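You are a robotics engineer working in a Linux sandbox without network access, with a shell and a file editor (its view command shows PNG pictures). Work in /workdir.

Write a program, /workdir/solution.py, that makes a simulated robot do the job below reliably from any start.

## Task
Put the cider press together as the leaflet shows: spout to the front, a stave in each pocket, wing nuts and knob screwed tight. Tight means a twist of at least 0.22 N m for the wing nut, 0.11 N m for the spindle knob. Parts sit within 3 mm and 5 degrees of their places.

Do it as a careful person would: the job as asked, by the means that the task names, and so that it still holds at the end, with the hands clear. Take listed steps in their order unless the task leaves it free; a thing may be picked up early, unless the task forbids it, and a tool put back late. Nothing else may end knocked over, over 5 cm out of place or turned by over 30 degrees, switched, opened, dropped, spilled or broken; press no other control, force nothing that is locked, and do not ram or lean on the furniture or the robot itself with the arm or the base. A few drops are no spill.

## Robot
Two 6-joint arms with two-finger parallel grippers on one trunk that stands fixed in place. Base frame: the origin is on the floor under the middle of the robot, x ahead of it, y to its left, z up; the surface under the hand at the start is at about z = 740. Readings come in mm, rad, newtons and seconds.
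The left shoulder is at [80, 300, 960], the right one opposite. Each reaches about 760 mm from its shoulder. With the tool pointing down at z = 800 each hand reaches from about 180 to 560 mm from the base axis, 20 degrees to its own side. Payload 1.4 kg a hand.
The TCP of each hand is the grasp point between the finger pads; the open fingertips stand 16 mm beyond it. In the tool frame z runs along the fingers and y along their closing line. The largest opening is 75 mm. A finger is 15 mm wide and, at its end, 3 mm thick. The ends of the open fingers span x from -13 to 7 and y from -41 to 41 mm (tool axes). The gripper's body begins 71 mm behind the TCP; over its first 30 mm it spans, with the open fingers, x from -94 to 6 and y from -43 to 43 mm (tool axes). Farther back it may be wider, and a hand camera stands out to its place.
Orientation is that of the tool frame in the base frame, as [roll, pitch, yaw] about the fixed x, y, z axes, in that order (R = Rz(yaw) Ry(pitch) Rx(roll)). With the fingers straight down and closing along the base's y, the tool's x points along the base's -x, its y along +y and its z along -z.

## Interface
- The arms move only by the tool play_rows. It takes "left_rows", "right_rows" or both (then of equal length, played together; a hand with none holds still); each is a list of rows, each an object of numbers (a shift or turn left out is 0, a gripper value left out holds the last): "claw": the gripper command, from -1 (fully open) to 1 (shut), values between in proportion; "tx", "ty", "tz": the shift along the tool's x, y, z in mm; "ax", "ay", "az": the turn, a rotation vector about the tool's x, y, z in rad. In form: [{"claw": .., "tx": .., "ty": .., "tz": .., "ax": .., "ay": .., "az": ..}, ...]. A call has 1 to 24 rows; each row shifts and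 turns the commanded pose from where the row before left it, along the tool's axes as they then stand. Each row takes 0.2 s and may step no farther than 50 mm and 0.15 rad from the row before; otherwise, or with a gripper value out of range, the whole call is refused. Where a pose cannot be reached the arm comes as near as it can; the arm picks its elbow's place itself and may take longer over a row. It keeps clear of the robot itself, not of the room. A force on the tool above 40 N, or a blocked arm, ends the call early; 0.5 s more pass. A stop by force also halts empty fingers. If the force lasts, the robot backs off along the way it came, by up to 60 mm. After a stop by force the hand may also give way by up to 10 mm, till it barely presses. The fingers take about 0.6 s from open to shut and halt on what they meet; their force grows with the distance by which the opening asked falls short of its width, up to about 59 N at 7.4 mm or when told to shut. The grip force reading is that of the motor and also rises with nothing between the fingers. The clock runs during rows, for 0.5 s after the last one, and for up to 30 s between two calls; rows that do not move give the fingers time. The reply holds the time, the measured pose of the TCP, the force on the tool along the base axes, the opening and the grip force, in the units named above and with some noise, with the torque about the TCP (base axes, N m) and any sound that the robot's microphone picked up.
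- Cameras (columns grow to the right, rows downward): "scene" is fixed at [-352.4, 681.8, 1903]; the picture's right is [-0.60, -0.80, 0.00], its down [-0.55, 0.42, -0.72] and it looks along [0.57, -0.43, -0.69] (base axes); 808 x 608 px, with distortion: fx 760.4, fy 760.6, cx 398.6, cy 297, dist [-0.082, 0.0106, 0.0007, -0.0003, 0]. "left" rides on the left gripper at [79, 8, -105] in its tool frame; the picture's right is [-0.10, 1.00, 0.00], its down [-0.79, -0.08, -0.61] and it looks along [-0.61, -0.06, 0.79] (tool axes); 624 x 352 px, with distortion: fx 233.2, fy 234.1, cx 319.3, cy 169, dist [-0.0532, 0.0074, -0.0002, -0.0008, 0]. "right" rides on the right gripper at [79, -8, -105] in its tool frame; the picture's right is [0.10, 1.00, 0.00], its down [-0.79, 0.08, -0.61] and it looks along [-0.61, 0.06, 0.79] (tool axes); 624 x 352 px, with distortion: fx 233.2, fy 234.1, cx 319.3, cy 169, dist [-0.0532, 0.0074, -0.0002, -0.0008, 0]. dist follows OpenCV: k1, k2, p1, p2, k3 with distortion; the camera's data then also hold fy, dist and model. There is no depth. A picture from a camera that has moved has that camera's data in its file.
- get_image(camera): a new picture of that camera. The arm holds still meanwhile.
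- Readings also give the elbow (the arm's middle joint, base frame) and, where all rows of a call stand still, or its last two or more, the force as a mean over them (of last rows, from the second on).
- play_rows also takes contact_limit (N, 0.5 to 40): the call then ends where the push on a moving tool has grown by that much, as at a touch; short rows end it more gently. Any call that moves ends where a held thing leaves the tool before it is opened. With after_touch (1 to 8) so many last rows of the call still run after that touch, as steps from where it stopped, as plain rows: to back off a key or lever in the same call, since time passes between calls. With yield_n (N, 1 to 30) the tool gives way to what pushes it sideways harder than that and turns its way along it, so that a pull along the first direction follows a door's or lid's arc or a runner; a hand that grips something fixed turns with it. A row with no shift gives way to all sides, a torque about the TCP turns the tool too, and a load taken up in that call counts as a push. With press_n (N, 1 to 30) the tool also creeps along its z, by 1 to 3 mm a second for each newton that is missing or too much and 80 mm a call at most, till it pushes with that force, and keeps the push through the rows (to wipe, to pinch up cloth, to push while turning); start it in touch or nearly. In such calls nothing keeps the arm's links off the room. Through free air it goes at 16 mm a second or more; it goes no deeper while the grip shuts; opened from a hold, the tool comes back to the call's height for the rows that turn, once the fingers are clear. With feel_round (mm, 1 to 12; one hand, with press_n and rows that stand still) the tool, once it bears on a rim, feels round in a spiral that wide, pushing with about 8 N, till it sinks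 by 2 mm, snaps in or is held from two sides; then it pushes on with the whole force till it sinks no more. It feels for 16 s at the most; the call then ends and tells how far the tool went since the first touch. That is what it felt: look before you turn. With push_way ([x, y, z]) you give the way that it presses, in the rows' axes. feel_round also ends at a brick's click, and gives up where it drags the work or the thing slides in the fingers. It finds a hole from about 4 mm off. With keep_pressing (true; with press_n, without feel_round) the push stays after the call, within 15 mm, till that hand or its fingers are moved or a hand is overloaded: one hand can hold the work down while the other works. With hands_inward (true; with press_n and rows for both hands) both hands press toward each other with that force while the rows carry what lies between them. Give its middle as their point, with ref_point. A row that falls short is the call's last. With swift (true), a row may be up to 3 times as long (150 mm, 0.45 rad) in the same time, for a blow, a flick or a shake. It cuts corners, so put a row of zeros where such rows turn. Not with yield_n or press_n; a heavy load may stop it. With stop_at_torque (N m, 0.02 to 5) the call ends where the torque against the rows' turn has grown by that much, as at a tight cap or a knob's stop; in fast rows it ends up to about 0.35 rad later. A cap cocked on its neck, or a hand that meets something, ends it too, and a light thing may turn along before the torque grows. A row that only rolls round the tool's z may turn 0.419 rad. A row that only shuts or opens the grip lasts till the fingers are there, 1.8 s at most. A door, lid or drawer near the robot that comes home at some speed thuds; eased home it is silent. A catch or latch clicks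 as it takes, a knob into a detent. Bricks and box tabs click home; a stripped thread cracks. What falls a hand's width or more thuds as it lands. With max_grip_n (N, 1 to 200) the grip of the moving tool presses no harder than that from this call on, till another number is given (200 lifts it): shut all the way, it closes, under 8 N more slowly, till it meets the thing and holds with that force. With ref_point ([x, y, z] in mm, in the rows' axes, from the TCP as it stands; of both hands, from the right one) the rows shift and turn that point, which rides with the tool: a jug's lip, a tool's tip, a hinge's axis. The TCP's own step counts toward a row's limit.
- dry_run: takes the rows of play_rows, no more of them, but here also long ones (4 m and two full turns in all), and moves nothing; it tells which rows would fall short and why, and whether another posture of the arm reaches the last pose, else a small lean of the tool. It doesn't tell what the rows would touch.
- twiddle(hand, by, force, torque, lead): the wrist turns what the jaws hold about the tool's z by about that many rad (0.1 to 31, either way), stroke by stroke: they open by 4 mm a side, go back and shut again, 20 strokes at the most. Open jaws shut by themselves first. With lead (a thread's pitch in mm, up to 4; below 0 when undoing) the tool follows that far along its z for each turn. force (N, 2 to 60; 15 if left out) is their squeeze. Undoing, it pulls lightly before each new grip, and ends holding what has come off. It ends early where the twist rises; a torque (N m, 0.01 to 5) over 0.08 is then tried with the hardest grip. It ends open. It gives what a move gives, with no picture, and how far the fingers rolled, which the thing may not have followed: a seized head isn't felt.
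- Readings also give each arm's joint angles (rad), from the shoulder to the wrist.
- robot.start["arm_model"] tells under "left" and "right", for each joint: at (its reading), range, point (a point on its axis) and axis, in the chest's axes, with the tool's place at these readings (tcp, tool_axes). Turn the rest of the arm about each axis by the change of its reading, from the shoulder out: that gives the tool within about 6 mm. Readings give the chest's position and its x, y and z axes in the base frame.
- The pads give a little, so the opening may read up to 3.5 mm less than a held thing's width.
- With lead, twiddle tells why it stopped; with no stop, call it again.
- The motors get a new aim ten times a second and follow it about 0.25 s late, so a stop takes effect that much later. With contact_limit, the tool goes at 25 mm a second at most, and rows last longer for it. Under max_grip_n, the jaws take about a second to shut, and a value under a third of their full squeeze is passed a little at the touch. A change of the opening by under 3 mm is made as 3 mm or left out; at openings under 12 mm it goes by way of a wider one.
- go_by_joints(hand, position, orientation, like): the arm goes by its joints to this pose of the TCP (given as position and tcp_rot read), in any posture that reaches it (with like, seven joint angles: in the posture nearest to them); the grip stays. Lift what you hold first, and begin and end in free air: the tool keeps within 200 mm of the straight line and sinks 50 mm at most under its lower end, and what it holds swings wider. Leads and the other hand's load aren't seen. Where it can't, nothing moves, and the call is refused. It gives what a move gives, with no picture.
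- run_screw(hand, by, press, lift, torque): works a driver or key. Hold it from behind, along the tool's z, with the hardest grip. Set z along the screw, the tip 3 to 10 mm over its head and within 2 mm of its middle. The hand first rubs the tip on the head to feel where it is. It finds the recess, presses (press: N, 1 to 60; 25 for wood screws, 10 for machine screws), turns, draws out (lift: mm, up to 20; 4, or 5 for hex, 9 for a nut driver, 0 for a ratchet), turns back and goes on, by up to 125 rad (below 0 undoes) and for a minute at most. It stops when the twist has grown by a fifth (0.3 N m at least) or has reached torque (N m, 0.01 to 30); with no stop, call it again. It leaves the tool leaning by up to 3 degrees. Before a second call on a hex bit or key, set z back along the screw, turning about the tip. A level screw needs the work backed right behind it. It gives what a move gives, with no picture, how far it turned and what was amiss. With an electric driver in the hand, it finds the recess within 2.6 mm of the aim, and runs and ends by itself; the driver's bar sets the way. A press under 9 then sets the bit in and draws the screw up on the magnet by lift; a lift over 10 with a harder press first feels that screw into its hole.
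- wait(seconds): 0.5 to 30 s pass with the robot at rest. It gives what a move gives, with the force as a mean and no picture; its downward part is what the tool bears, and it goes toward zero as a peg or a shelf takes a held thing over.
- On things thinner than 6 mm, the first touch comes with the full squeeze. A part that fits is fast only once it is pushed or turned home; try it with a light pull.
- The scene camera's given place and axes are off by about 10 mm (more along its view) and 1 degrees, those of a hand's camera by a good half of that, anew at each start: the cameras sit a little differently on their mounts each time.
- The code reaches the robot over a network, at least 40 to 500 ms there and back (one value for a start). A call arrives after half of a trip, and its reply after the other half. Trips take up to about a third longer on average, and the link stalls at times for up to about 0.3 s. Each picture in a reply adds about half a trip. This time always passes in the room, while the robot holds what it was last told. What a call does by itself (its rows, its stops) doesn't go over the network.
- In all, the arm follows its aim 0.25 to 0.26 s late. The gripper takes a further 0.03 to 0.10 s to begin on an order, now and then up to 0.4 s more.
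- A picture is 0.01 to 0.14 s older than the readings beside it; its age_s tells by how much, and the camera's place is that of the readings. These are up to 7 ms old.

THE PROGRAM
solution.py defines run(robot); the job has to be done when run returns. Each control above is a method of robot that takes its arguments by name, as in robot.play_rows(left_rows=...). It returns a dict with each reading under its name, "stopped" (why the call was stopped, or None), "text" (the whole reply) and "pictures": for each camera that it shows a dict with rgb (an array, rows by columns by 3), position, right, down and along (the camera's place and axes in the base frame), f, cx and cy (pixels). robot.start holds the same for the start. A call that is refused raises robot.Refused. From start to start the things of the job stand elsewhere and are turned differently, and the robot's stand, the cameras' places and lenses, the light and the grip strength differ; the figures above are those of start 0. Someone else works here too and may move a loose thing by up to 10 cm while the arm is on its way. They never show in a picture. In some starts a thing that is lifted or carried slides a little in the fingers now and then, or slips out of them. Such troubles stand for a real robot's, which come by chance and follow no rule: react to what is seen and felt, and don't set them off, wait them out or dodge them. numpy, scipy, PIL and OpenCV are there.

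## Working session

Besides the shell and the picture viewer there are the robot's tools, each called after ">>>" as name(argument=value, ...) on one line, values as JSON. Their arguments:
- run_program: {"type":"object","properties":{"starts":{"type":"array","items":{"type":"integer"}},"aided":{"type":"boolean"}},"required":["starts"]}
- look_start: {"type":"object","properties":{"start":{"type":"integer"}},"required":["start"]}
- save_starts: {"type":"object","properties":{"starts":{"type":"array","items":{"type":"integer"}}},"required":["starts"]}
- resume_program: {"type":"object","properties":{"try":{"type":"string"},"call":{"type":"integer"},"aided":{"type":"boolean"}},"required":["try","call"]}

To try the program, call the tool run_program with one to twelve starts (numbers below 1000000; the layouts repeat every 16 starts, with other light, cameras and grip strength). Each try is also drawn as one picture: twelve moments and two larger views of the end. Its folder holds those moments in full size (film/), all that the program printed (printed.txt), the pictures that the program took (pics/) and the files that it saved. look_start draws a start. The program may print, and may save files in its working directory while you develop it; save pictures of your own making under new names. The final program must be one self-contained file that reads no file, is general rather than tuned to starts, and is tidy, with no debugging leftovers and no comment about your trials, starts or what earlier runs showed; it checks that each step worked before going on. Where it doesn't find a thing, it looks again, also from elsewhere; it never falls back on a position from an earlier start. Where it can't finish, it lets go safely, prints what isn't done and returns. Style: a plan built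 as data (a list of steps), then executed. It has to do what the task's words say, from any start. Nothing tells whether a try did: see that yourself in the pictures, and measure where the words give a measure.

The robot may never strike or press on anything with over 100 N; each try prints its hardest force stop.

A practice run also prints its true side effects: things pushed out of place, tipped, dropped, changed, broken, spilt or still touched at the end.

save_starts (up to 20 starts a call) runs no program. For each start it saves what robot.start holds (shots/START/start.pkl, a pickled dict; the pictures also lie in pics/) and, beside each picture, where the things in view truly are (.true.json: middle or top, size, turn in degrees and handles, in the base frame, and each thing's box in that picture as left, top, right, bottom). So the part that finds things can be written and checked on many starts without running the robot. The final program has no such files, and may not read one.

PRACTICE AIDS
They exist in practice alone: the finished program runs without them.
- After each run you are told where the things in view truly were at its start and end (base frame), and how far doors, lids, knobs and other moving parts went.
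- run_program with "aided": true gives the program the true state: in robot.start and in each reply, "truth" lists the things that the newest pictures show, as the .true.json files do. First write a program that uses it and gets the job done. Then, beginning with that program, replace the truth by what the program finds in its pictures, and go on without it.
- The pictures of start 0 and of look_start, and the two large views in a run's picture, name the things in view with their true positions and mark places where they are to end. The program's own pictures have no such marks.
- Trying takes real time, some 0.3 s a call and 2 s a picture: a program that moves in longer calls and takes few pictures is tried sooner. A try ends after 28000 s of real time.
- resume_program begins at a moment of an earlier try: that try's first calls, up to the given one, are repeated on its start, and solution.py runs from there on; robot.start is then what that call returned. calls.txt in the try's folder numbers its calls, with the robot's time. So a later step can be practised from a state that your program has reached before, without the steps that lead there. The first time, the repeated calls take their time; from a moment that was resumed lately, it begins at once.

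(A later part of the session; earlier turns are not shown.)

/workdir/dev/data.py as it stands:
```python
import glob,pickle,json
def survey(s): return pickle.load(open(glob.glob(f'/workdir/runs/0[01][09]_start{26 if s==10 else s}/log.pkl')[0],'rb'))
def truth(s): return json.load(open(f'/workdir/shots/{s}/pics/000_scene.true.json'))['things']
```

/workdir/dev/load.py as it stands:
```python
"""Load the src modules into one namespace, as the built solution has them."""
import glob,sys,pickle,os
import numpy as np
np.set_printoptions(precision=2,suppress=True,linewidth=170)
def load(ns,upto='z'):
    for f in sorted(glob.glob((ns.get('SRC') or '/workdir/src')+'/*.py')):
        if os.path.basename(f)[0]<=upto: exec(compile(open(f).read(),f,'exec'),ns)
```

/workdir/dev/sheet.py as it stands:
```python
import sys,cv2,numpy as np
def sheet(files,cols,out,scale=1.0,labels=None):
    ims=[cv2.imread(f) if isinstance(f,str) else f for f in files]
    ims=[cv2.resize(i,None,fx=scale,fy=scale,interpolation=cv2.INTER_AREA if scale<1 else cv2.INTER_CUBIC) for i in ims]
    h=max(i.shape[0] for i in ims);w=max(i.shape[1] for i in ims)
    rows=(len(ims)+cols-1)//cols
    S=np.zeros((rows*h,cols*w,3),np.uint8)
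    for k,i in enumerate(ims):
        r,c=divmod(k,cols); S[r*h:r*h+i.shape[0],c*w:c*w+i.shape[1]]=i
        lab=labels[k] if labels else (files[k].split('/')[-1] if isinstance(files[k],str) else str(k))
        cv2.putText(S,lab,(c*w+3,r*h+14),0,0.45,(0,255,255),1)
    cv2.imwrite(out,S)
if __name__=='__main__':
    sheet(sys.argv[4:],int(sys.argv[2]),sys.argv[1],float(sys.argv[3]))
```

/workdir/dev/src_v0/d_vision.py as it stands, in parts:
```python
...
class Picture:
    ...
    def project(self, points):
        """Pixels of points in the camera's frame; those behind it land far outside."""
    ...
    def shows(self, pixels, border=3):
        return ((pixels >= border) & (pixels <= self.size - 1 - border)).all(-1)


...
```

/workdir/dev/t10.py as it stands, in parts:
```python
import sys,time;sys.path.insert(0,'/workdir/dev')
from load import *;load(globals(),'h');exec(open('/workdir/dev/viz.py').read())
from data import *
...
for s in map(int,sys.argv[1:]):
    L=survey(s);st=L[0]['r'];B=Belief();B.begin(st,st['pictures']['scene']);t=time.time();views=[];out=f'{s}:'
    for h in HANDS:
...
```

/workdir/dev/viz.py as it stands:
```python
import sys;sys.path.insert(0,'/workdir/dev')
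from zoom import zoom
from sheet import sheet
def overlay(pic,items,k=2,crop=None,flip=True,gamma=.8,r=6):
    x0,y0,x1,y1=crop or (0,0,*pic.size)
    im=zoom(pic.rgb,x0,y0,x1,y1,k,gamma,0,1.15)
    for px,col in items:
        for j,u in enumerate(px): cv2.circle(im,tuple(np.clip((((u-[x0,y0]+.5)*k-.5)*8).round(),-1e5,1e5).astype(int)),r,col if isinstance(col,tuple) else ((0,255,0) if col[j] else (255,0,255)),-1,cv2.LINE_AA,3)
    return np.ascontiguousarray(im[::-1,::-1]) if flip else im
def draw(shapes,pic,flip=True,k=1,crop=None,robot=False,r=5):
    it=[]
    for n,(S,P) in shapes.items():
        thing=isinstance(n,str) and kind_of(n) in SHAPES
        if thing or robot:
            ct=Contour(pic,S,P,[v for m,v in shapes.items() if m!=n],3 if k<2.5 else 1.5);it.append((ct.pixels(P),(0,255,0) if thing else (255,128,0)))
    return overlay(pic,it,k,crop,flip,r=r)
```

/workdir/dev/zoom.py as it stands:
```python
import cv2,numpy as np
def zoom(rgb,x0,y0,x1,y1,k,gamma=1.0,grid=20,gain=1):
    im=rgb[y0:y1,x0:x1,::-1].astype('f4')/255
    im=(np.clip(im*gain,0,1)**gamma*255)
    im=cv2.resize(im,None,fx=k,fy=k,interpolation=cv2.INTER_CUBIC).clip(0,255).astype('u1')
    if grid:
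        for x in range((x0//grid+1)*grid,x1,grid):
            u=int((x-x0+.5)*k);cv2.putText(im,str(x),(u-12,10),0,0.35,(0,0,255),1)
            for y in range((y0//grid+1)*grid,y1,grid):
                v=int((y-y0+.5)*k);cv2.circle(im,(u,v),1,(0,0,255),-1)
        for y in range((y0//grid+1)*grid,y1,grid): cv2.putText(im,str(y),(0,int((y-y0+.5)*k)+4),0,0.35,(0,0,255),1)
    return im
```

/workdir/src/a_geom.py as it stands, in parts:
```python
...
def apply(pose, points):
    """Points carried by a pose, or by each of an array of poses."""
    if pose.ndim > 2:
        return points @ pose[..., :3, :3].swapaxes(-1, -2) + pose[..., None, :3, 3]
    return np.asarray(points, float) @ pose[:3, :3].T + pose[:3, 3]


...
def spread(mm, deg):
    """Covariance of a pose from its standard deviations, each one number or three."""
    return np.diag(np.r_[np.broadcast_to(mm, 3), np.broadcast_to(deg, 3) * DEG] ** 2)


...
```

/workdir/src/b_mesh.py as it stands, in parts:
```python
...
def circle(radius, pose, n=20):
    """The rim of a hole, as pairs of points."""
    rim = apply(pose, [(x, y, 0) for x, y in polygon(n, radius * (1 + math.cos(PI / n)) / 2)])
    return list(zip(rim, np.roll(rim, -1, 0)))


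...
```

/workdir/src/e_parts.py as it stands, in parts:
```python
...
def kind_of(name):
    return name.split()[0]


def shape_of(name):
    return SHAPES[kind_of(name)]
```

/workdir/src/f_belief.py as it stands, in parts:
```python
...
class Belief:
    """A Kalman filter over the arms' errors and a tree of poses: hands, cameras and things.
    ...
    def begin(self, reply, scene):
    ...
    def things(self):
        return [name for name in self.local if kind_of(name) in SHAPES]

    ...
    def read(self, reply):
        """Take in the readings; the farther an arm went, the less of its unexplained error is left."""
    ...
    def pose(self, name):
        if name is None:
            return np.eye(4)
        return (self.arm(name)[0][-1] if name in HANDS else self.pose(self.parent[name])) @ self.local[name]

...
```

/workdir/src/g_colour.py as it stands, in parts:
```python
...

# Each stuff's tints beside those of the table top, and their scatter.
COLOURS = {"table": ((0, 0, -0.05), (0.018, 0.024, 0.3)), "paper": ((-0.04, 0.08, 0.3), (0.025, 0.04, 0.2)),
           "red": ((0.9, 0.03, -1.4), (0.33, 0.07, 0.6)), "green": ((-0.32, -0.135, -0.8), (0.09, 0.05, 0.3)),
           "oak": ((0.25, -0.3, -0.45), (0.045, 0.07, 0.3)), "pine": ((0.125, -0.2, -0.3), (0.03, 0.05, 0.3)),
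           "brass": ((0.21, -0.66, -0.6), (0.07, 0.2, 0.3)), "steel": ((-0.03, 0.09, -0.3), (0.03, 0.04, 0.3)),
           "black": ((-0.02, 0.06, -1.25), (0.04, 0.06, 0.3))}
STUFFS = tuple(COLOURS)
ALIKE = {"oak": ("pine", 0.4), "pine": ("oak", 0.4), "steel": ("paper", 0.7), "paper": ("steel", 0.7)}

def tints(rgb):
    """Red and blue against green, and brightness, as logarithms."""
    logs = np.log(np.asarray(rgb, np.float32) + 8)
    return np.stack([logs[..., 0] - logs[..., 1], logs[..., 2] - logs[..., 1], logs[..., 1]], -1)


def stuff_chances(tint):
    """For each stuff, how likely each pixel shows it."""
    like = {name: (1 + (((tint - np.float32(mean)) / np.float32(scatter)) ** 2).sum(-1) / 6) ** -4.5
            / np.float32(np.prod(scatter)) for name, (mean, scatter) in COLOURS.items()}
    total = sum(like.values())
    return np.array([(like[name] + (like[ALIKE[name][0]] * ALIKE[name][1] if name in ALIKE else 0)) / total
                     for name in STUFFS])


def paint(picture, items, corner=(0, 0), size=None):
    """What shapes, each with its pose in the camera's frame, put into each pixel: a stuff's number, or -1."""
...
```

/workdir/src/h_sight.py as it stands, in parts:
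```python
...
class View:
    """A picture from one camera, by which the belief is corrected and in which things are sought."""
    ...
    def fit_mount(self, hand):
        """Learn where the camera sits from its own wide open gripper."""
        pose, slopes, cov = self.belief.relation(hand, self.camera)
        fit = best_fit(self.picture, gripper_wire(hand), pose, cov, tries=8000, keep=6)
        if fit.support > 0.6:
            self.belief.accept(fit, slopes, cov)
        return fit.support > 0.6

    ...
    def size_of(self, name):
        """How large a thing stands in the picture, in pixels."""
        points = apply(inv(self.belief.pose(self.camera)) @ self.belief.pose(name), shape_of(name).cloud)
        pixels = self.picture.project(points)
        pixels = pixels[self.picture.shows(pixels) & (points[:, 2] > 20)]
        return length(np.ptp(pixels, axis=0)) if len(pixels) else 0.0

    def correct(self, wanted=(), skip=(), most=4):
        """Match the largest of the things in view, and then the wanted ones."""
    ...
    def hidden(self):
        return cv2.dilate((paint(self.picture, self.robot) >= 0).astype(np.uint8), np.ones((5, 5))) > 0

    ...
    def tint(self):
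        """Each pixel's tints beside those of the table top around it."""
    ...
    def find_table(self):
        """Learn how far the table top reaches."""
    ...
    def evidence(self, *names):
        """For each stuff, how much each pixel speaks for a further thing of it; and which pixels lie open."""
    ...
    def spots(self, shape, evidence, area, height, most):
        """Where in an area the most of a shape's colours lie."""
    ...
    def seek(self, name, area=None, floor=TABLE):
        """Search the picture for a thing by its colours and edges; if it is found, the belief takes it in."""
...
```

View /workdir/view/a.png

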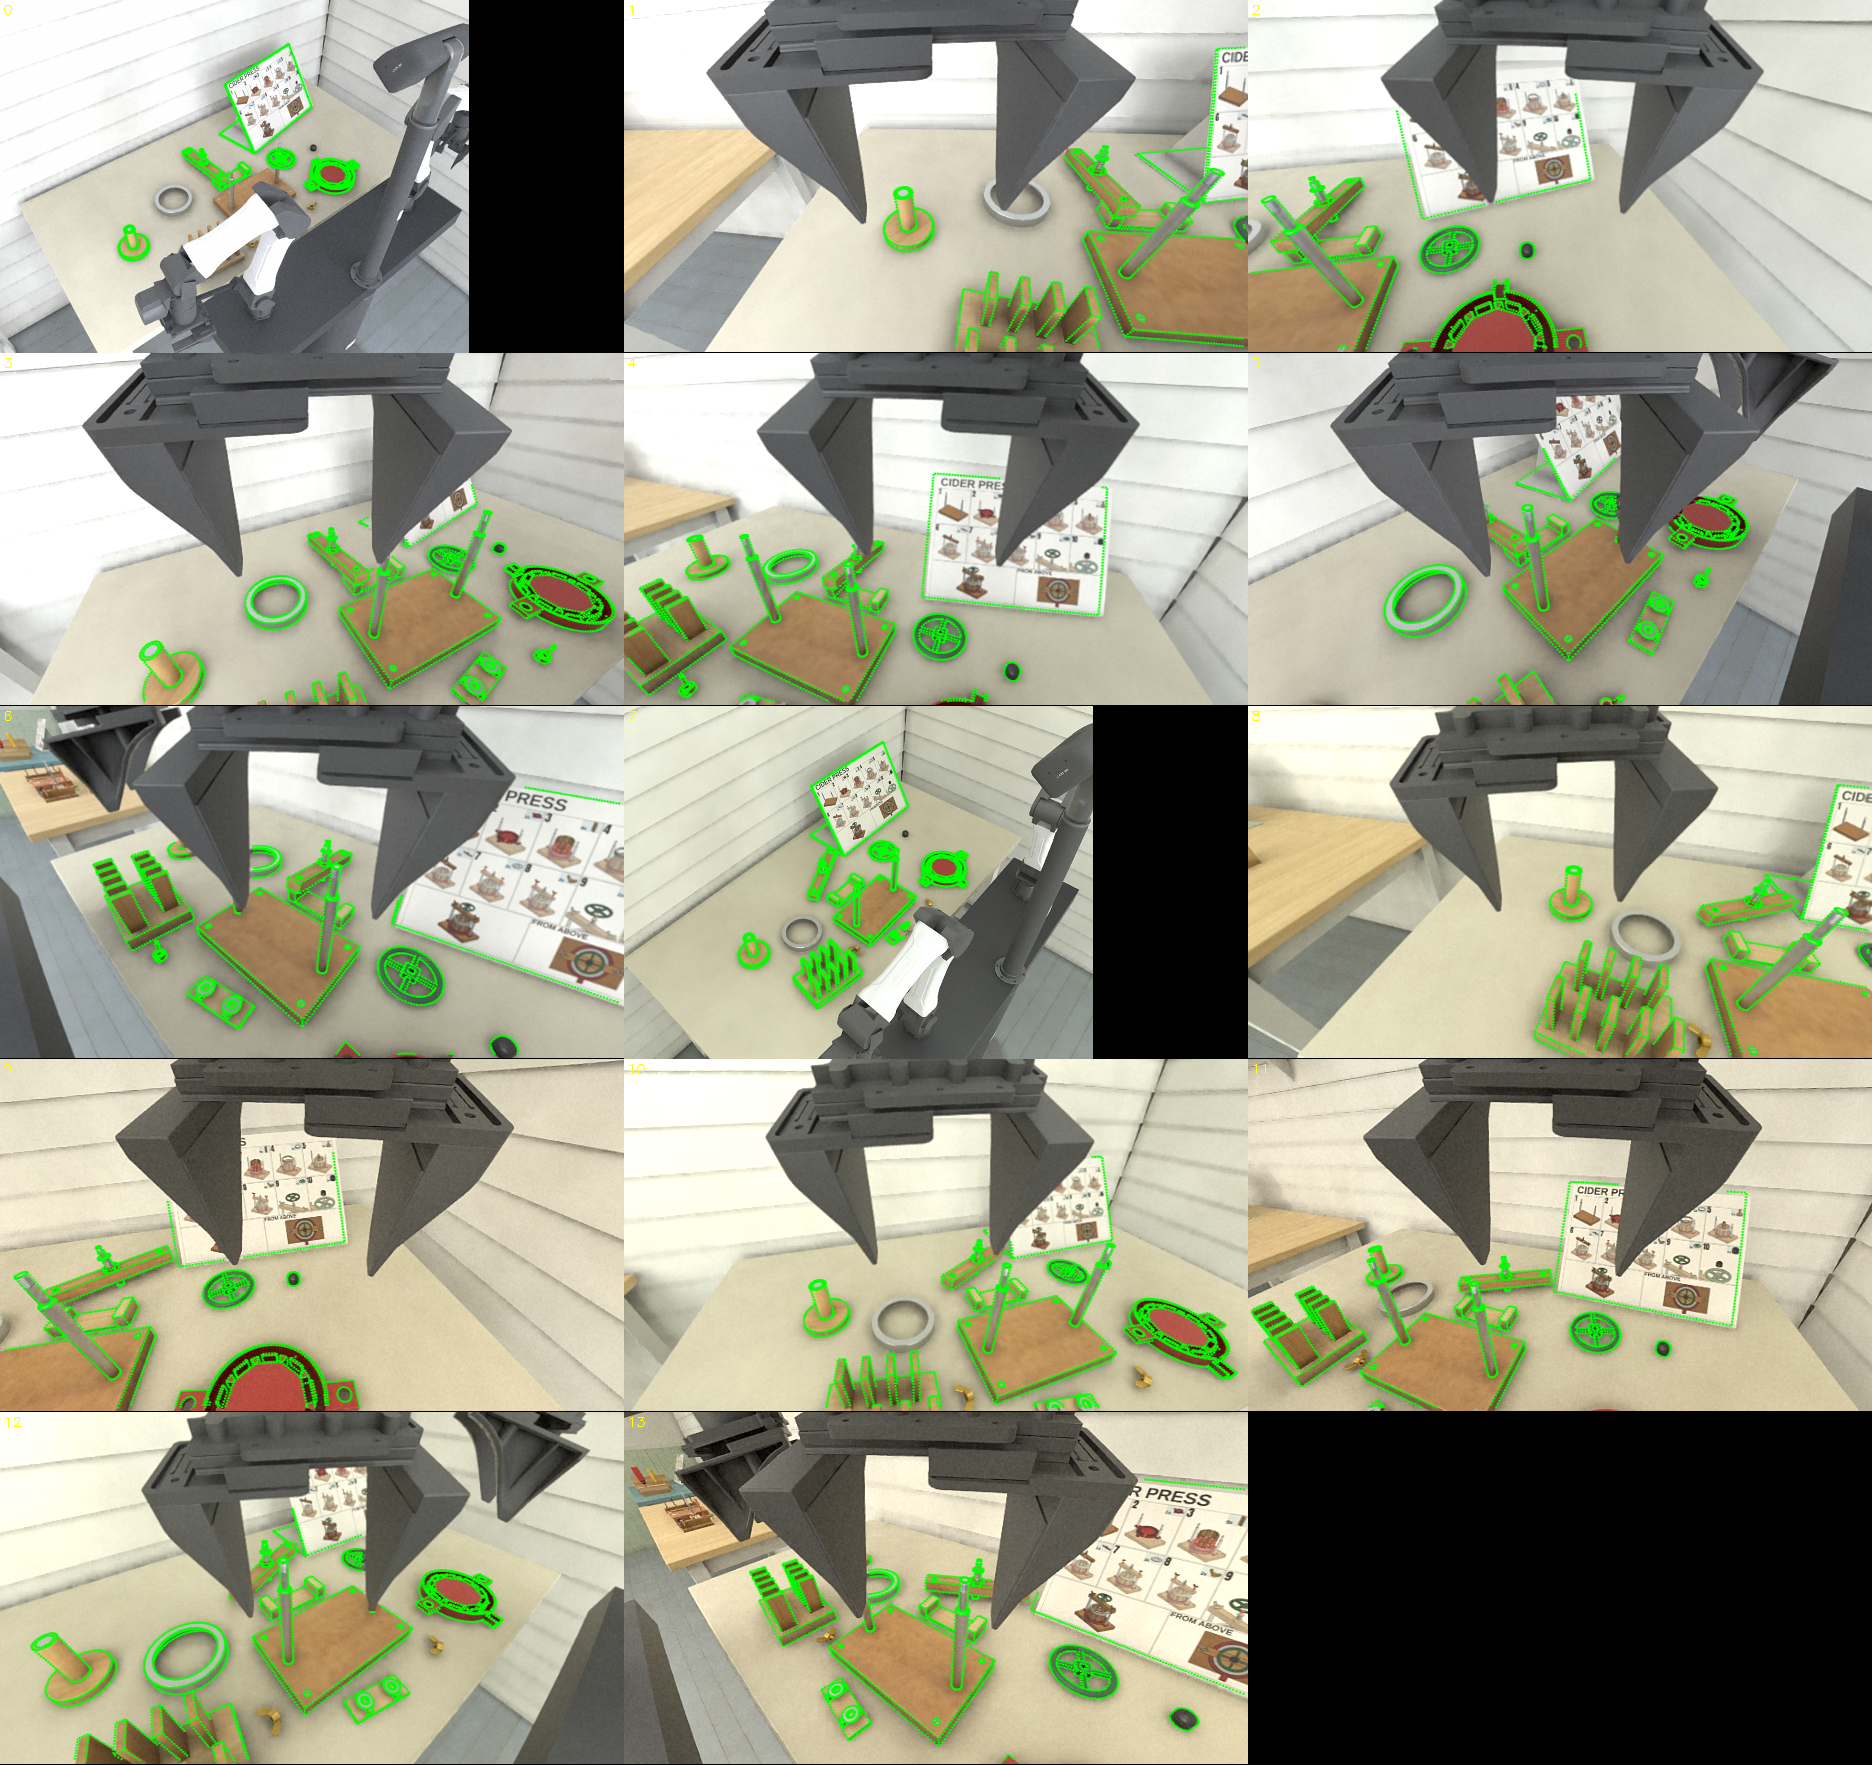

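```bash
cd /workdir; cat > dev/t11.py <<'E'
import sys,time;sys.path.insert(0,'/workdir/dev')
from load import *;load(globals(),'h');exec(open('/workdir/dev/viz.py').read())
from data import *
cv2.setNumThreads(1)
ORDER=('leaflet','pan','wheel','base','rack','plate','hoop','yoke','cradle','rest','nut 1','nut 2','knob')
rng=np.random.default_rng(0)
for s in map(int,sys.argv[1:]):
    L=survey(s);st=L[0]['r'];B=Belief();B.begin(st,st['pictures']['scene']);D=[]
    for h in HANDS: View(B,h,st['pictures'][h]).fit_mount(h)
    for rep in (0,1):
      for e in L[1:]:
        B.read(e['r']);v=View(B,e['cam'],e['pic'])
        if e['cam']=='scene' and not rep:v.find_table()
        v.correct(most=6 if not rep else 22)
        if not rep:
            for n in ORDER:
                if n not in B.things():v.seek(n)
            continue
        back=inv(B.pose(v.camera));al=paint(v.picture,[(shape_of(n),back@B.pose(n)) for n in B.things()])
        def take(m,stuff,n):
            t=v.tint[m];t=t[rng.permutation(len(t))[:400 if stuff!='table' else 1500]];D.append((stuff,n,e['cam'],t))
        near=cv2.dilate((al>=0).astype('u1'),np.ones((25,25)))>0;nn=cv2.dilate((al>=0).astype('u1'),np.ones((5,5)))>0
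        take(near&~nn&v.over_table,'table','near');take(~near&v.over_table,'table','far')
        for n in B.things():
            if n!='leaflet' and (n not in v.fits or not v.fits[n].good) and v.size_of(n)>25:continue
            own=paint(v.picture,[(shape_of(n),back@B.pose(n))])
            for st_ in set(shape_of(n).stuffs):
                k=STUFFS.index(st_);m=(own==k)&(al==k)&~v.hidden
                m=cv2.erode(m.astype('u1'),cv2.getStructuringElement(cv2.MORPH_CROSS,(3,3)))>0
                if m.sum()>3:take(m,st_,kind_of(n))
    pickle.dump(D,open(f'/tmp/col{s}.pkl','wb'));print(s,[n for n in ORDER if n not in B.things()],flush=True)
E
(python dev/t11.py 0 1 2 3 4 5 6 7 & python dev/t11.py 8 9 10 11 12 13 14 15; wait)
cat > dev/t12.py <<'E'
import pickle,numpy as np,collections,cv2
D=collections.defaultdict(list)
for s in range(16):
    for st,n,c,t in pickle.load(open(f'/tmp/col{s}.pkl','rb')):D[st,n].append(t)
D={k:np.vstack(v) for k,v in D.items()}
for k in sorted(D):
    t=D[k];q=np.percentile(t,[5,50,95],axis=0);print(k,len(t),*[('%.2f/%.2f/%.2f'%tuple(q[:,i])) for i in range(3)])
col=dict(table=(0,0,0),paper=(255,0,255),red=(0,0,255),green=(0,160,0),oak=(0,80,160),pine=(0,200,255),brass=(200,200,0),steel=(255,0,0),black=(128,128,128))
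im=np.full((600,1800,3),255,'u1');rng=np.random.default_rng(0)
P=[(st,p) for st in col for t in [np.vstack([v for k,v in D.items() if k[0]==st])] for p in t[rng.permutation(len(t))[:2500]]]
for i in rng.permutation(len(P)):
    st,(r,b,g)=P[i]
    for x0,(u,w) in zip((0,600,1200),(((r+.4)*600,(.3-b)*450),((r+.4)*600,(.6-g)*230),((b+1)*450,(.6-g)*230))):
        if 0<=u<600:cv2.circle(im,(int(u)+x0,int(w)),1,col[st],-1)
cv2.imwrite('/workdir/view/a.png',im)
E
python dev/t12.py
```

```text
0 []
8 ['hoop', 'nut 2']
1 []
9 ['knob']
2 []
10 ['nut 2']
3 ['nut 1', 'nut 2']
11 ['nut 2']
4 ['hoop', 'nut 2']
12 []
5 ['hoop', 'nut 1', 'nut 2']
13 ['nut 1', 'nut 2']
6 []
14 ['hoop', 'nut 1', 'nut 2']
7 ['hoop', 'nut 1', 'nut 2']
15 []
('black', 'knob') 12006 -0.05/-0.01/0.03 -0.05/0.06/0.14 -1.50/-1.15/-0.71
('brass', 'nut') 7642 0.07/0.16/0.26 -0.98/-0.52/-0.18 -0.96/-0.47/-0.09
('brass', 'yoke') 6020 -0.01/0.20/0.36 -0.90/-0.44/0.08 -1.00/-0.62/-0.19
('green', 'wheel') 37439 -0.39/-0.30/-0.16 -0.18/-0.12/-0.06 -1.11/-0.72/-0.54
('oak', 'base') 43600 0.20/0.25/0.28 -0.33/-0.28/-0.20 -0.75/-0.35/-0.25
('oak', 'plate') 25654 0.07/0.20/0.30 -0.40/-0.28/-0.06 -0.97/-0.33/-0.08
('oak', 'stave') 234183 0.15/0.27/0.34 -0.47/-0.32/-0.18 -1.24/-0.70/-0.24
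('oak', 'yoke') 39885 0.18/0.26/0.31 -0.39/-0.30/-0.19 -0.87/-0.42/-0.28
('paper', 'leaflet') 44775 -0.05/-0.02/0.23 -0.11/0.09/0.12 -0.68/0.20/0.37
('pine', 'cradle') 38868 0.09/0.12/0.19 -0.29/-0.19/-0.14 -0.91/-0.33/0.01
('pine', 'rack') 34430 0.10/0.14/0.18 -0.29/-0.19/-0.14 -0.91/-0.43/-0.14
('pine', 'rest') 27805 -0.04/0.10/0.13 -0.21/-0.16/0.10 -0.56/-0.18/-0.01
('red', 'pan') 34613 0.47/0.87/1.47 -0.06/0.04/0.10 -2.53/-1.17/-0.89
('steel', 'base') 43064 -0.05/0.04/0.22 -0.21/-0.00/0.12 -0.73/-0.42/-0.09
('steel', 'hoop') 25030 -0.05/-0.03/0.01 -0.01/0.08/0.12 -0.74/-0.16/0.09
('steel', 'washer') 9221 -0.07/-0.04/0.01 0.03/0.11/0.14 -0.26/-0.05/0.14
('steel', 'yoke') 10966 -0.05/-0.01/0.27 -0.33/0.06/0.13 -0.74/-0.35/-0.01
('table', 'far') 168000 -0.01/-0.00/0.01 -0.01/0.00/0.02 -0.09/0.02/0.09
('table', 'near') 168000 -0.01/0.00/0.02 -0.02/-0.00/0.01 -0.29/-0.01/0.08
```

View /workdir/view/a.png

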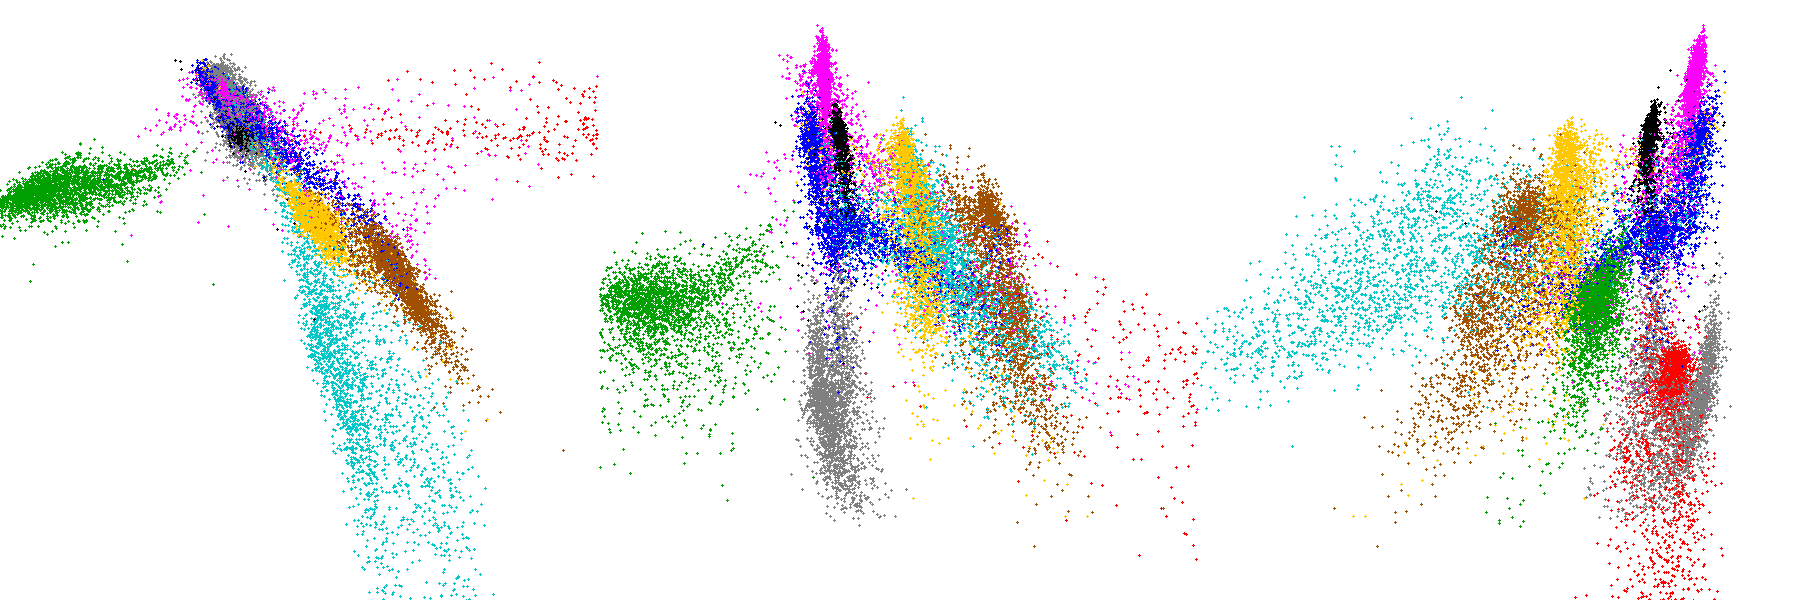

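```bash
cd /workdir; cat > dev/t13.py <<'E'
import pickle,numpy as np,collections,cv2
D=collections.defaultdict(list)
for s in range(16):
    for st,n,c,t in pickle.load(open(f'/tmp/col{s}.pkl','rb')):D[st,n].append(t)
D={k:np.vstack(v) for k,v in D.items()};rng=np.random.default_rng(0)
use=dict(table=dict(near=3,far=1),paper=dict(leaflet=1),red=dict(pan=1),green=dict(wheel=1),oak=dict(base=1,plate=1,stave=1,yoke=1),pine=dict(cradle=1,rack=1,rest=.5),brass=dict(nut=3,yoke=.3),steel=dict(hoop=3,washer=1,base=.5,yoke=.3),black=dict(knob=1))
for st,u in use.items():
    X=np.vstack([D[st,n][rng.permutation(len(D[st,n]))[:int(2000*w)]] for n,w in u.items()]).astype(float)
    m=np.median(X,0);C=np.cov(X.T)
    for i in range(50):
        d=((X-m)@np.linalg.inv(C)*(X-m)).sum(1);w=(4+3)/(4+d);m=w@X/w.sum();C=((X-m)*w[:,None]).T@(X-m)/len(X)
    C=C*1.3+np.diag([.008,.009,.08])**2
    sd=np.sqrt(np.diag(C));R=C/np.outer(sd,sd)
    print(f'    "{st}": ({tuple(float(round(x,3)) for x in m)}, {tuple(float(round(x,3)) for x in sd)}, {tuple(float(round(x,2)) for x in (R[0,1],R[0,2],R[1,2]))}),')
E
python dev/t13.py | tee /tmp/col.txt
python - <<'E'
s=open('/workdir/src/g_colour.py').read()
a=s.index("# Each stuff's");b=s.index("STUFFS =")
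s=s[:a]+"# Each stuff's tints beside those of the table top: their mean, their scatter and their correlations.\nCOLOURS = {\n"+open('/tmp/col.txt').read().rstrip(',\n')+"}\n"+s[b:]
a=s.index("ALIKE =");b=s.index("def tints")
s=s[:a]+'''ALIKE = {"oak": ("pine", 0.4), "pine": ("oak", 0.4), "steel": ("paper", 0.7), "paper": ("steel", 0.7),
         "brass": ("pine", 0.3), "black": ("steel", 0.3)}


'''+s[b:]
a=s.index("    like = {name");b=s.index("    total = sum")
s=s[:a]+'''    like = {}
    for name, (mean, scatter, (a, b, c)) in COLOURS.items():
        root = np.linalg.cholesky(np.array([[1, a, b], [a, 1, c], [b, c, 1]]) * np.outer(scatter, scatter))
        white = np.linalg.inv(root)
        far = cv2.transform(cv2.transform(tint, np.c_[white, -white @ mean]) ** 2, np.ones((1, 3)))
        like[name] = (1 + far / 4) ** -3.5 / float(np.linalg.det(root))
'''+s[b:]
open('/workdir/src/g_colour.py','w').write(s)
E
(python dev/t10.py 0 1 2 3 4 5 6 7 > /tmp/o1 & python dev/t10.py 8 9 10 11 12 13 14 15 >/tmp/o2; wait); cat /tmp/o1 /tmp/o2 | sed 's/^  \(left\|right\|scene\).*|/\1/' | tr '\n' ';' | sed 's/;\([0-9]*:\)/\n\1/g; s/left\|right\|mount 1//g'
```

```text
    "table": ((-0.0, -0.0, 0.0), (0.01, 0.012, 0.11), (-0.06, -0.21, 0.21)),
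    "paper": ((-0.023, 0.094, 0.226), (0.027, 0.027, 0.178), (-0.69, -0.52, 0.63)),
    "red": ((0.88, 0.043, -1.296), (0.224, 0.043, 0.509), (-0.18, -0.76, 0.24)),
    "green": ((-0.3, -0.121, -0.729), (0.071, 0.035, 0.166), (0.51, 0.11, 0.42)),
    "oak": ((0.245, -0.292, -0.451), (0.045, 0.064, 0.25), (-0.78, -0.52, 0.53)),
    "pine": ((0.126, -0.189, -0.335), (0.03, 0.044, 0.278), (-0.77, -0.54, 0.37)),
    "brass": ((0.162, -0.518, -0.469), (0.057, 0.217, 0.254), (-0.86, -0.66, 0.57)),
    "steel": ((-0.034, 0.083, -0.143), (0.028, 0.048, 0.246), (-0.82, -0.61, 0.78)),
    "black": ((-0.015, 0.065, -1.141), (0.026, 0.063, 0.241), (-0.7, -0.21, 0.14)),
0:  [ 240.  950. -710.  670.];scene leaf 68/61 pan 93/62 whee 65/64 base 39/69 plat 59/73 hoop 81/79 yoke 75/68 crad 92/73 nut  79/65 knob 66/99; rack 82/77 rest! 27/71; rest! 83/0; rest 56/67; nut  78/73;; 14s MISSING []
1:  [ 210.  900. -670.  670.];scene leaf 62/66 pan 93/54 whee 89/77 base 78/77 rack 68/81 plat 63/82 hoop 71/71 yoke 77/83 crad 88/81 knob 76/99;; rest! 84/0; nut  87/65; rest! 32/53 nut  75/48; rest 56/63; 13s MISSING []
2:  [ 290.  990. -650.  710.];scene leaf 64/61 pan 94/61 whee 94/82 base 81/83 rack 79/77 plat 62/83 hoop 71/74 yoke 86/67 crad 94/80 rest 55/69 nut  82/65 nut ! 44/38 knob 79/99;; nut  73/47;;;; 11s MISSING []
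3:  [ 240.  930. -670.  710.];scene leaf 65/68 pan 91/59 whee 82/71 base 76/69 rack 78/75 plat 61/80 hoop 81/79 yoke 76/69 crad 85/75 rest 53/68 nut ! 44/41 nut ! 44/41 knob 64/99; nut ! 59/41 nut ! 59/41;; nut  60/49 nut ! 51/38; nut  80/53;; 12s MISSING []
4:  [ 340. 1050. -760.  610.];scene leaf 56/55 pan 97/67 whee 97/79 base 82/82 rack 82/77 plat 59/78 hoop 79/80 yoke 78/73 crad 96/81 rest 57/67 nut  68/45 nut  76/60 knob 70/99;;;;;; 11s MISSING []
5:  [ 410. 1140. -600.  790.];scene leaf 65/63 pan 95/64 whee 95/78 base 80/84 rack 75/77 plat 55/81 hoop 70/75 yoke 74/72 crad 87/77 rest 51/67 nut  55/59 nut  73/61 knob 69/99;;;;;; 11s MISSING []
6:  [ 260.  960. -560.  820.];scene leaf 64/65 pan 91/59 whee 71/69 base 79/70 rack 83/78 plat 53/73 hoop 86/80 yoke 82/65 crad 95/74 rest 54/66 nut  87/64 nut ! 39/43 knob 71/99; nut  55/63;;;;; 12s MISSING []
7:  [ 250.  990. -500.  942.];scene leaf 56/59 pan 96/65 whee 95/75 base 80/74 rack 78/79 plat 55/85 hoop 69/76 yoke 70/68 crad 81/85 rest 47/70 nut ! 39/52 nut ! 39/52 knob 75/99;;;;; nut ! 52/41 nut ! 52/41; 15s MISSING ['nut 1', 'nut 2']
8:  [ 290. 1010. -580.  820.];scene leaf 55/61 pan 95/68 whee 96/82 base 80/88 rack 76/80 plat 52/86 hoop 67/80 yoke 80/78 crad 86/84 rest 52/68 nut  79/64 nut  51/51 knob! 89/32; knob! 84/25; knob 63/98;;;; 12s MISSING []
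9:  [ 270.  980. -660.  690.];scene leaf 66/64 pan 96/62 whee 90/71 base 81/76 rack 79/74 plat 56/81 hoop 74/76 crad 70/70 nut  65/62 nut  50/69 knob 65/99; yoke! 43/41 rest! 37/54; rest 66/71;;; yoke! 75/21; yoke! 34/47 19s MISSING ['yoke']
10:  [ 220.  930. -650.  720.];scene leaf 63/68 pan 88/62 whee 62/60 base 80/74 rack 75/77 plat 59/75 hoop 78/78 yoke 76/75 crad 81/80 knob 54/98; rest! 21/60;; rest 58/64 nut  86/67 nut  78/70;;; 11s MISSING []
11:  [ 230.  930. -690.  680.];scene leaf 59/58 pan 95/70 whee 95/79 base 82/77 rack 80/78 plat 52/83 hoop 75/80 yoke 77/73 crad 88/79 rest 56/69 nut  86/66 nut ! 42/37 knob 74/99;;;; nut ! 48/40;; nut  67/49 14s MISSING []
12:  [ 280.  990. -620.  780.];scene leaf 57/62 pan 97/66 whee 96/80 base 80/84 rack 81/76 plat 59/75 hoop 76/78 yoke 73/71 crad 90/81 rest 53/65 nut  79/64 knob 77/99; nut  85/77;;;;; 12s MISSING []
13:  [ 350. 1050. -620.  760.];scene leaf 67/59 pan 95/59 whee 96/71 base 88/66 rack 83/76 plat 63/67 hoop 91/80 yoke 85/72 crad 92/80 rest 71/66 nut  59/55 knob 71/99; nut ! 41/47; nut ! 41/43; nut  66/47;;; 13s MISSING []
14:  [ 280. 1040. -560.  870.];scene leaf 67/49 whee 67/56 base 77/55 rack 81/67 plat 63/72 hoop 79/63 yoke 91/66 crad 96/71 knob 66/99;; pan 95/47 rest 87/54 nut  115/72 nut  103/73;;;; 15s MISSING []
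15:  [ 280. 1010. -680.  710.];scene leaf 62/55 pan 89/59 whee 73/68 base 78/81 rack 76/74 plat 57/75 hoop 76/82 yoke 77/86 crad 83/79 rest 33/67 nut  70/49 nut  62/57 knob 56/99;;;;;; 7s MISSING [];
```

```bash
cd /workdir; cat > dev/t14.py <<'E'
import sys,time;sys.path.insert(0,'/workdir/dev')
from load import *;load(globals(),'h');exec(open('/workdir/dev/viz.py').read())
from data import *
cv2.setNumThreads(1)
ims=[];lab=[]
for s in map(int,sys.argv[1:]):
    L=survey(s);st=L[0]['r'];B=Belief();B.begin(st,st['pictures']['scene'])
    P=pickle.load(open(f'/tmp/poses{s}.pkl','rb'))
    for n in ('base','rack','pan','rest','hoop','wheel'):B.add(n,None,P[n],spread(2,1))
    for h in HANDS: View(B,h,st['pictures'][h]).fit_mount(h)
    R=P['rest'];c=[]
    for e in L[1:]:
        B.read(e['r']);v=View(B,e['cam'],e['pic']);v.correct()
        for side in (1,-1):
            ev=v.evidence()
            sp=v.spots(SHAPES['nut'],ev,np.array([R[0,3]+np.array([-70,70]),sorted(R[1,3]+side*np.array([50,200]))]),TABLE+10,1)
            if sp:
                q=apply(inv(B.pose(v.camera)),sp[0]);u=v.picture.project(q).astype(int);k=v.picture.focal[0]/q[2]
                if v.picture.shows(u,22):
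                    im=zoom(v.picture.rgb,*(u-22),*(u+22),3.5,.8,0,1.1);c.append((side,k,np.ascontiguousarray(im[::-1,::-1]) if e['cam']!='scene' else im))
    for side in (1,-1):
        cc=sorted([x for x in c if x[0]==side],key=lambda x:-x[1])[:3]
        ims+=[x[2] for x in cc]+[np.zeros((154,154,3),'u1')]*(3-len(cc));lab+=[f'{s}{"LR"[side<0]}']*3
sheet(ims,12,'view/a.png',1,lab)
print([ (s,[(t['name'],t['size'],t['tilt']) for t in truth(s) if 'nut' in t['name'] or 'knob' in t['name']]) for s in range(16)])
E
python dev/t14.py 0 1 2 3 4 5 6 7 8 9 10 11 12 13 14 15
```

```text
[(0, []), (1, []), (2, []), (3, []), (4, []), (5, []), (6, []), (7, []), (8, []), (9, []), (10, []), (11, []), (12, []), (13, []), (14, []), (15, [])]
```

View /workdir/view/a.png

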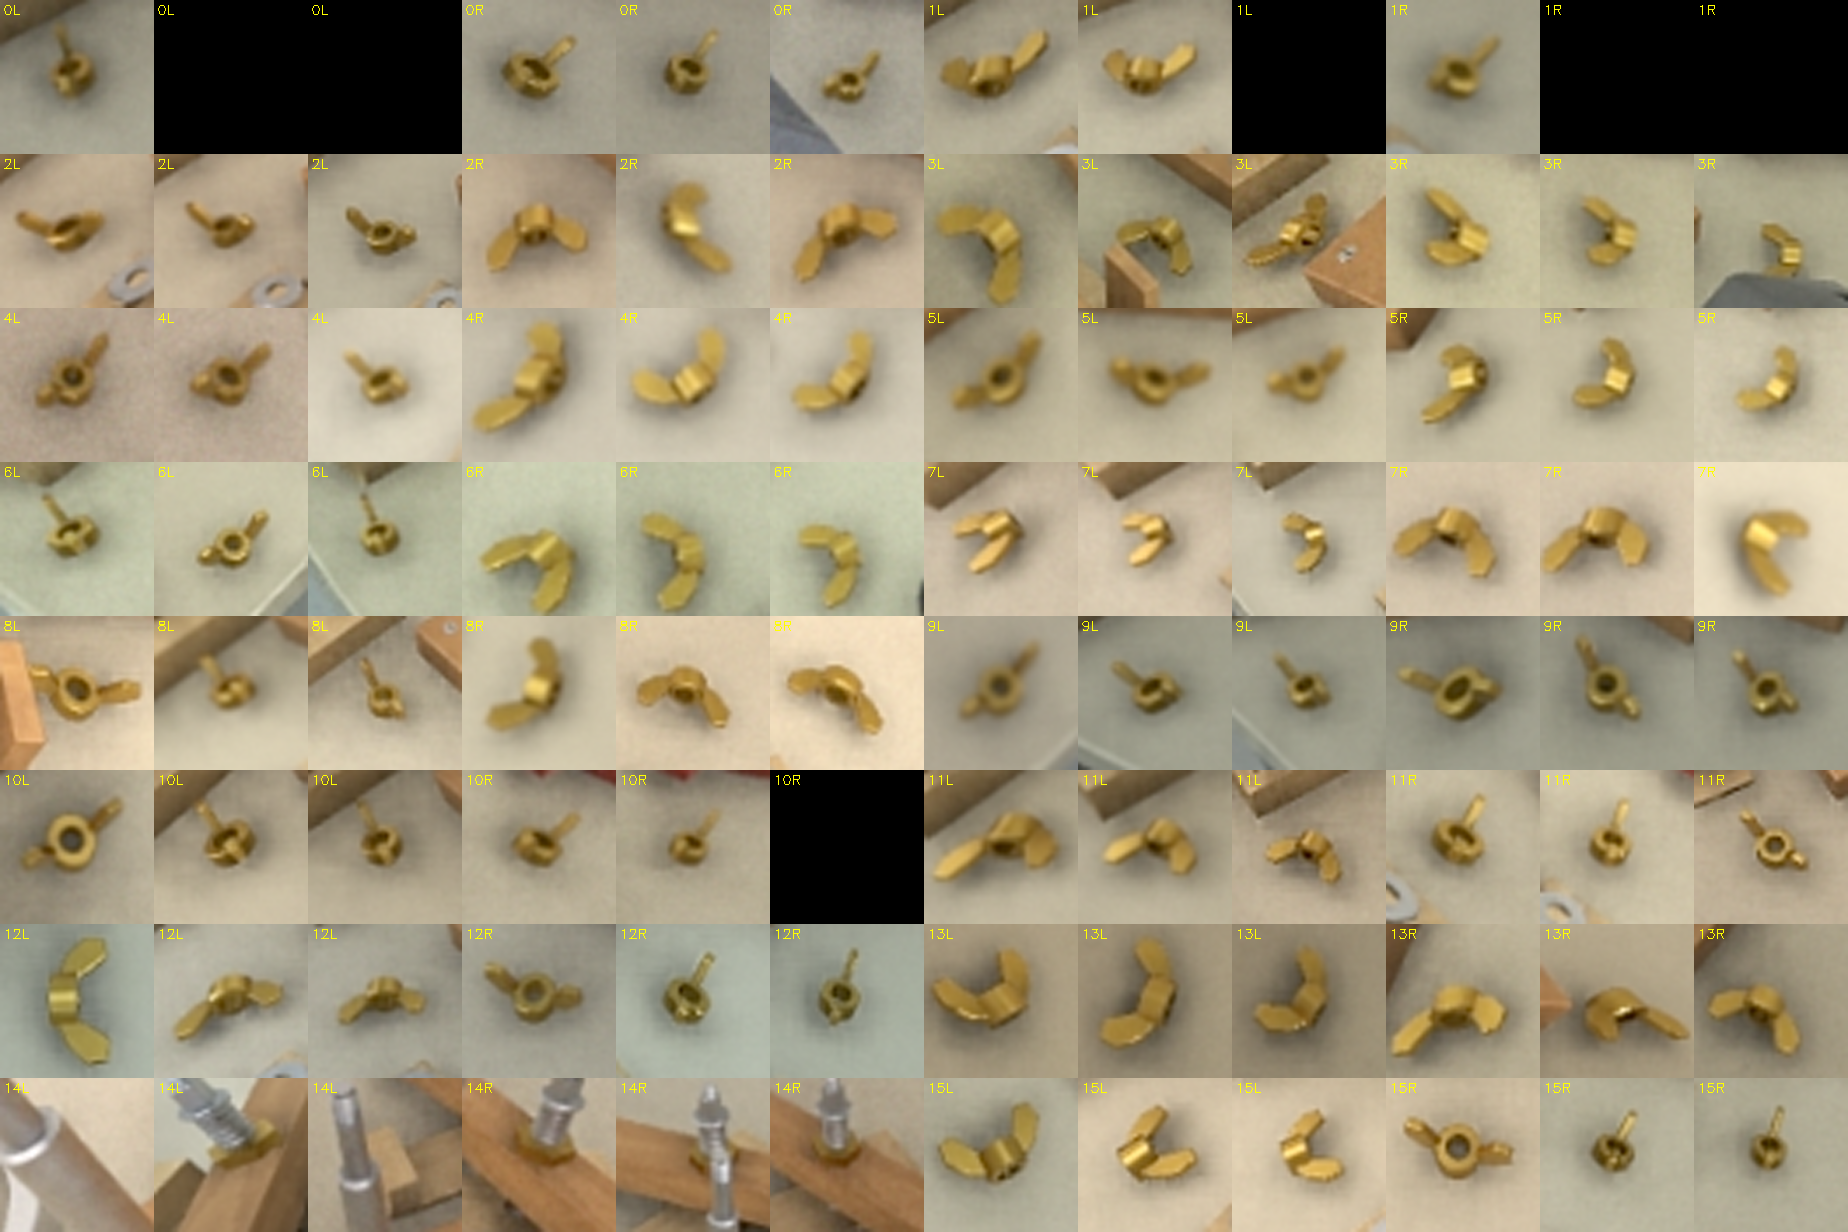

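```bash
cd /workdir; cat > dev/t15.py <<'E'
import sys,time;sys.path.insert(0,'/workdir/dev')
from load import *;load(globals(),'h');exec(open('/workdir/dev/viz.py').read())
from data import *
cv2.setNumThreads(1)
ims=[];lab=[]
for s in map(int,sys.argv[1:]):
    L=survey(s);st=L[0]['r'];B=Belief();B.begin(st,st['pictures']['scene'])
    P=pickle.load(open(f'/tmp/poses{s}.pkl','rb'))
    for n in ('base','rack','pan','hoop','wheel','knob'):B.add(n,None,P[n],spread(2,1))
    for h in HANDS: View(B,h,st['pictures'][h]).fit_mount(h)
    c=[]
    for e in [dict(cam='right',pic=st['pictures']['right'],r=st)]+L[1:]:
        B.read(e['r']);v=View(B,e['cam'],e['pic']);v.correct()
        for n,rad in (('knob',24),('hoop',85),('wheel',68)):
            q=apply(inv(B.pose(v.camera))@B.pose(n),(0,0,10));u=v.picture.project(q).astype(int);k=v.picture.focal[0]/q[2];r=int(rad*k)
            if q[2]>0 and v.picture.shows(u,r) and not v.hidden[u[1],u[0]]:
                im=cv2.resize(zoom(v.picture.rgb,*(u-r),*(u+r),4,.55 if n=='knob' else 1,0,1.1),(154,154));c.append((n,k,np.ascontiguousarray(im[::-1,::-1]) if e['cam']!='scene' else im))
    for n,m in (('knob',3),('hoop',2),('wheel',1)):
        cc=sorted([x for x in c if x[0]==n],key=lambda x:-x[1])[:m]
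        ims+=[x[2] for x in cc]+[np.zeros((154,154,3),'u1')]*(m-len(cc));lab+=[f'{s}']*m
sheet(ims,12,'view/a.png',1,lab)
E
python dev/t15.py 0 1 2 3 4 5 6 7 8 9 10 11 12 13 14 15
```

```text
(no output)
```

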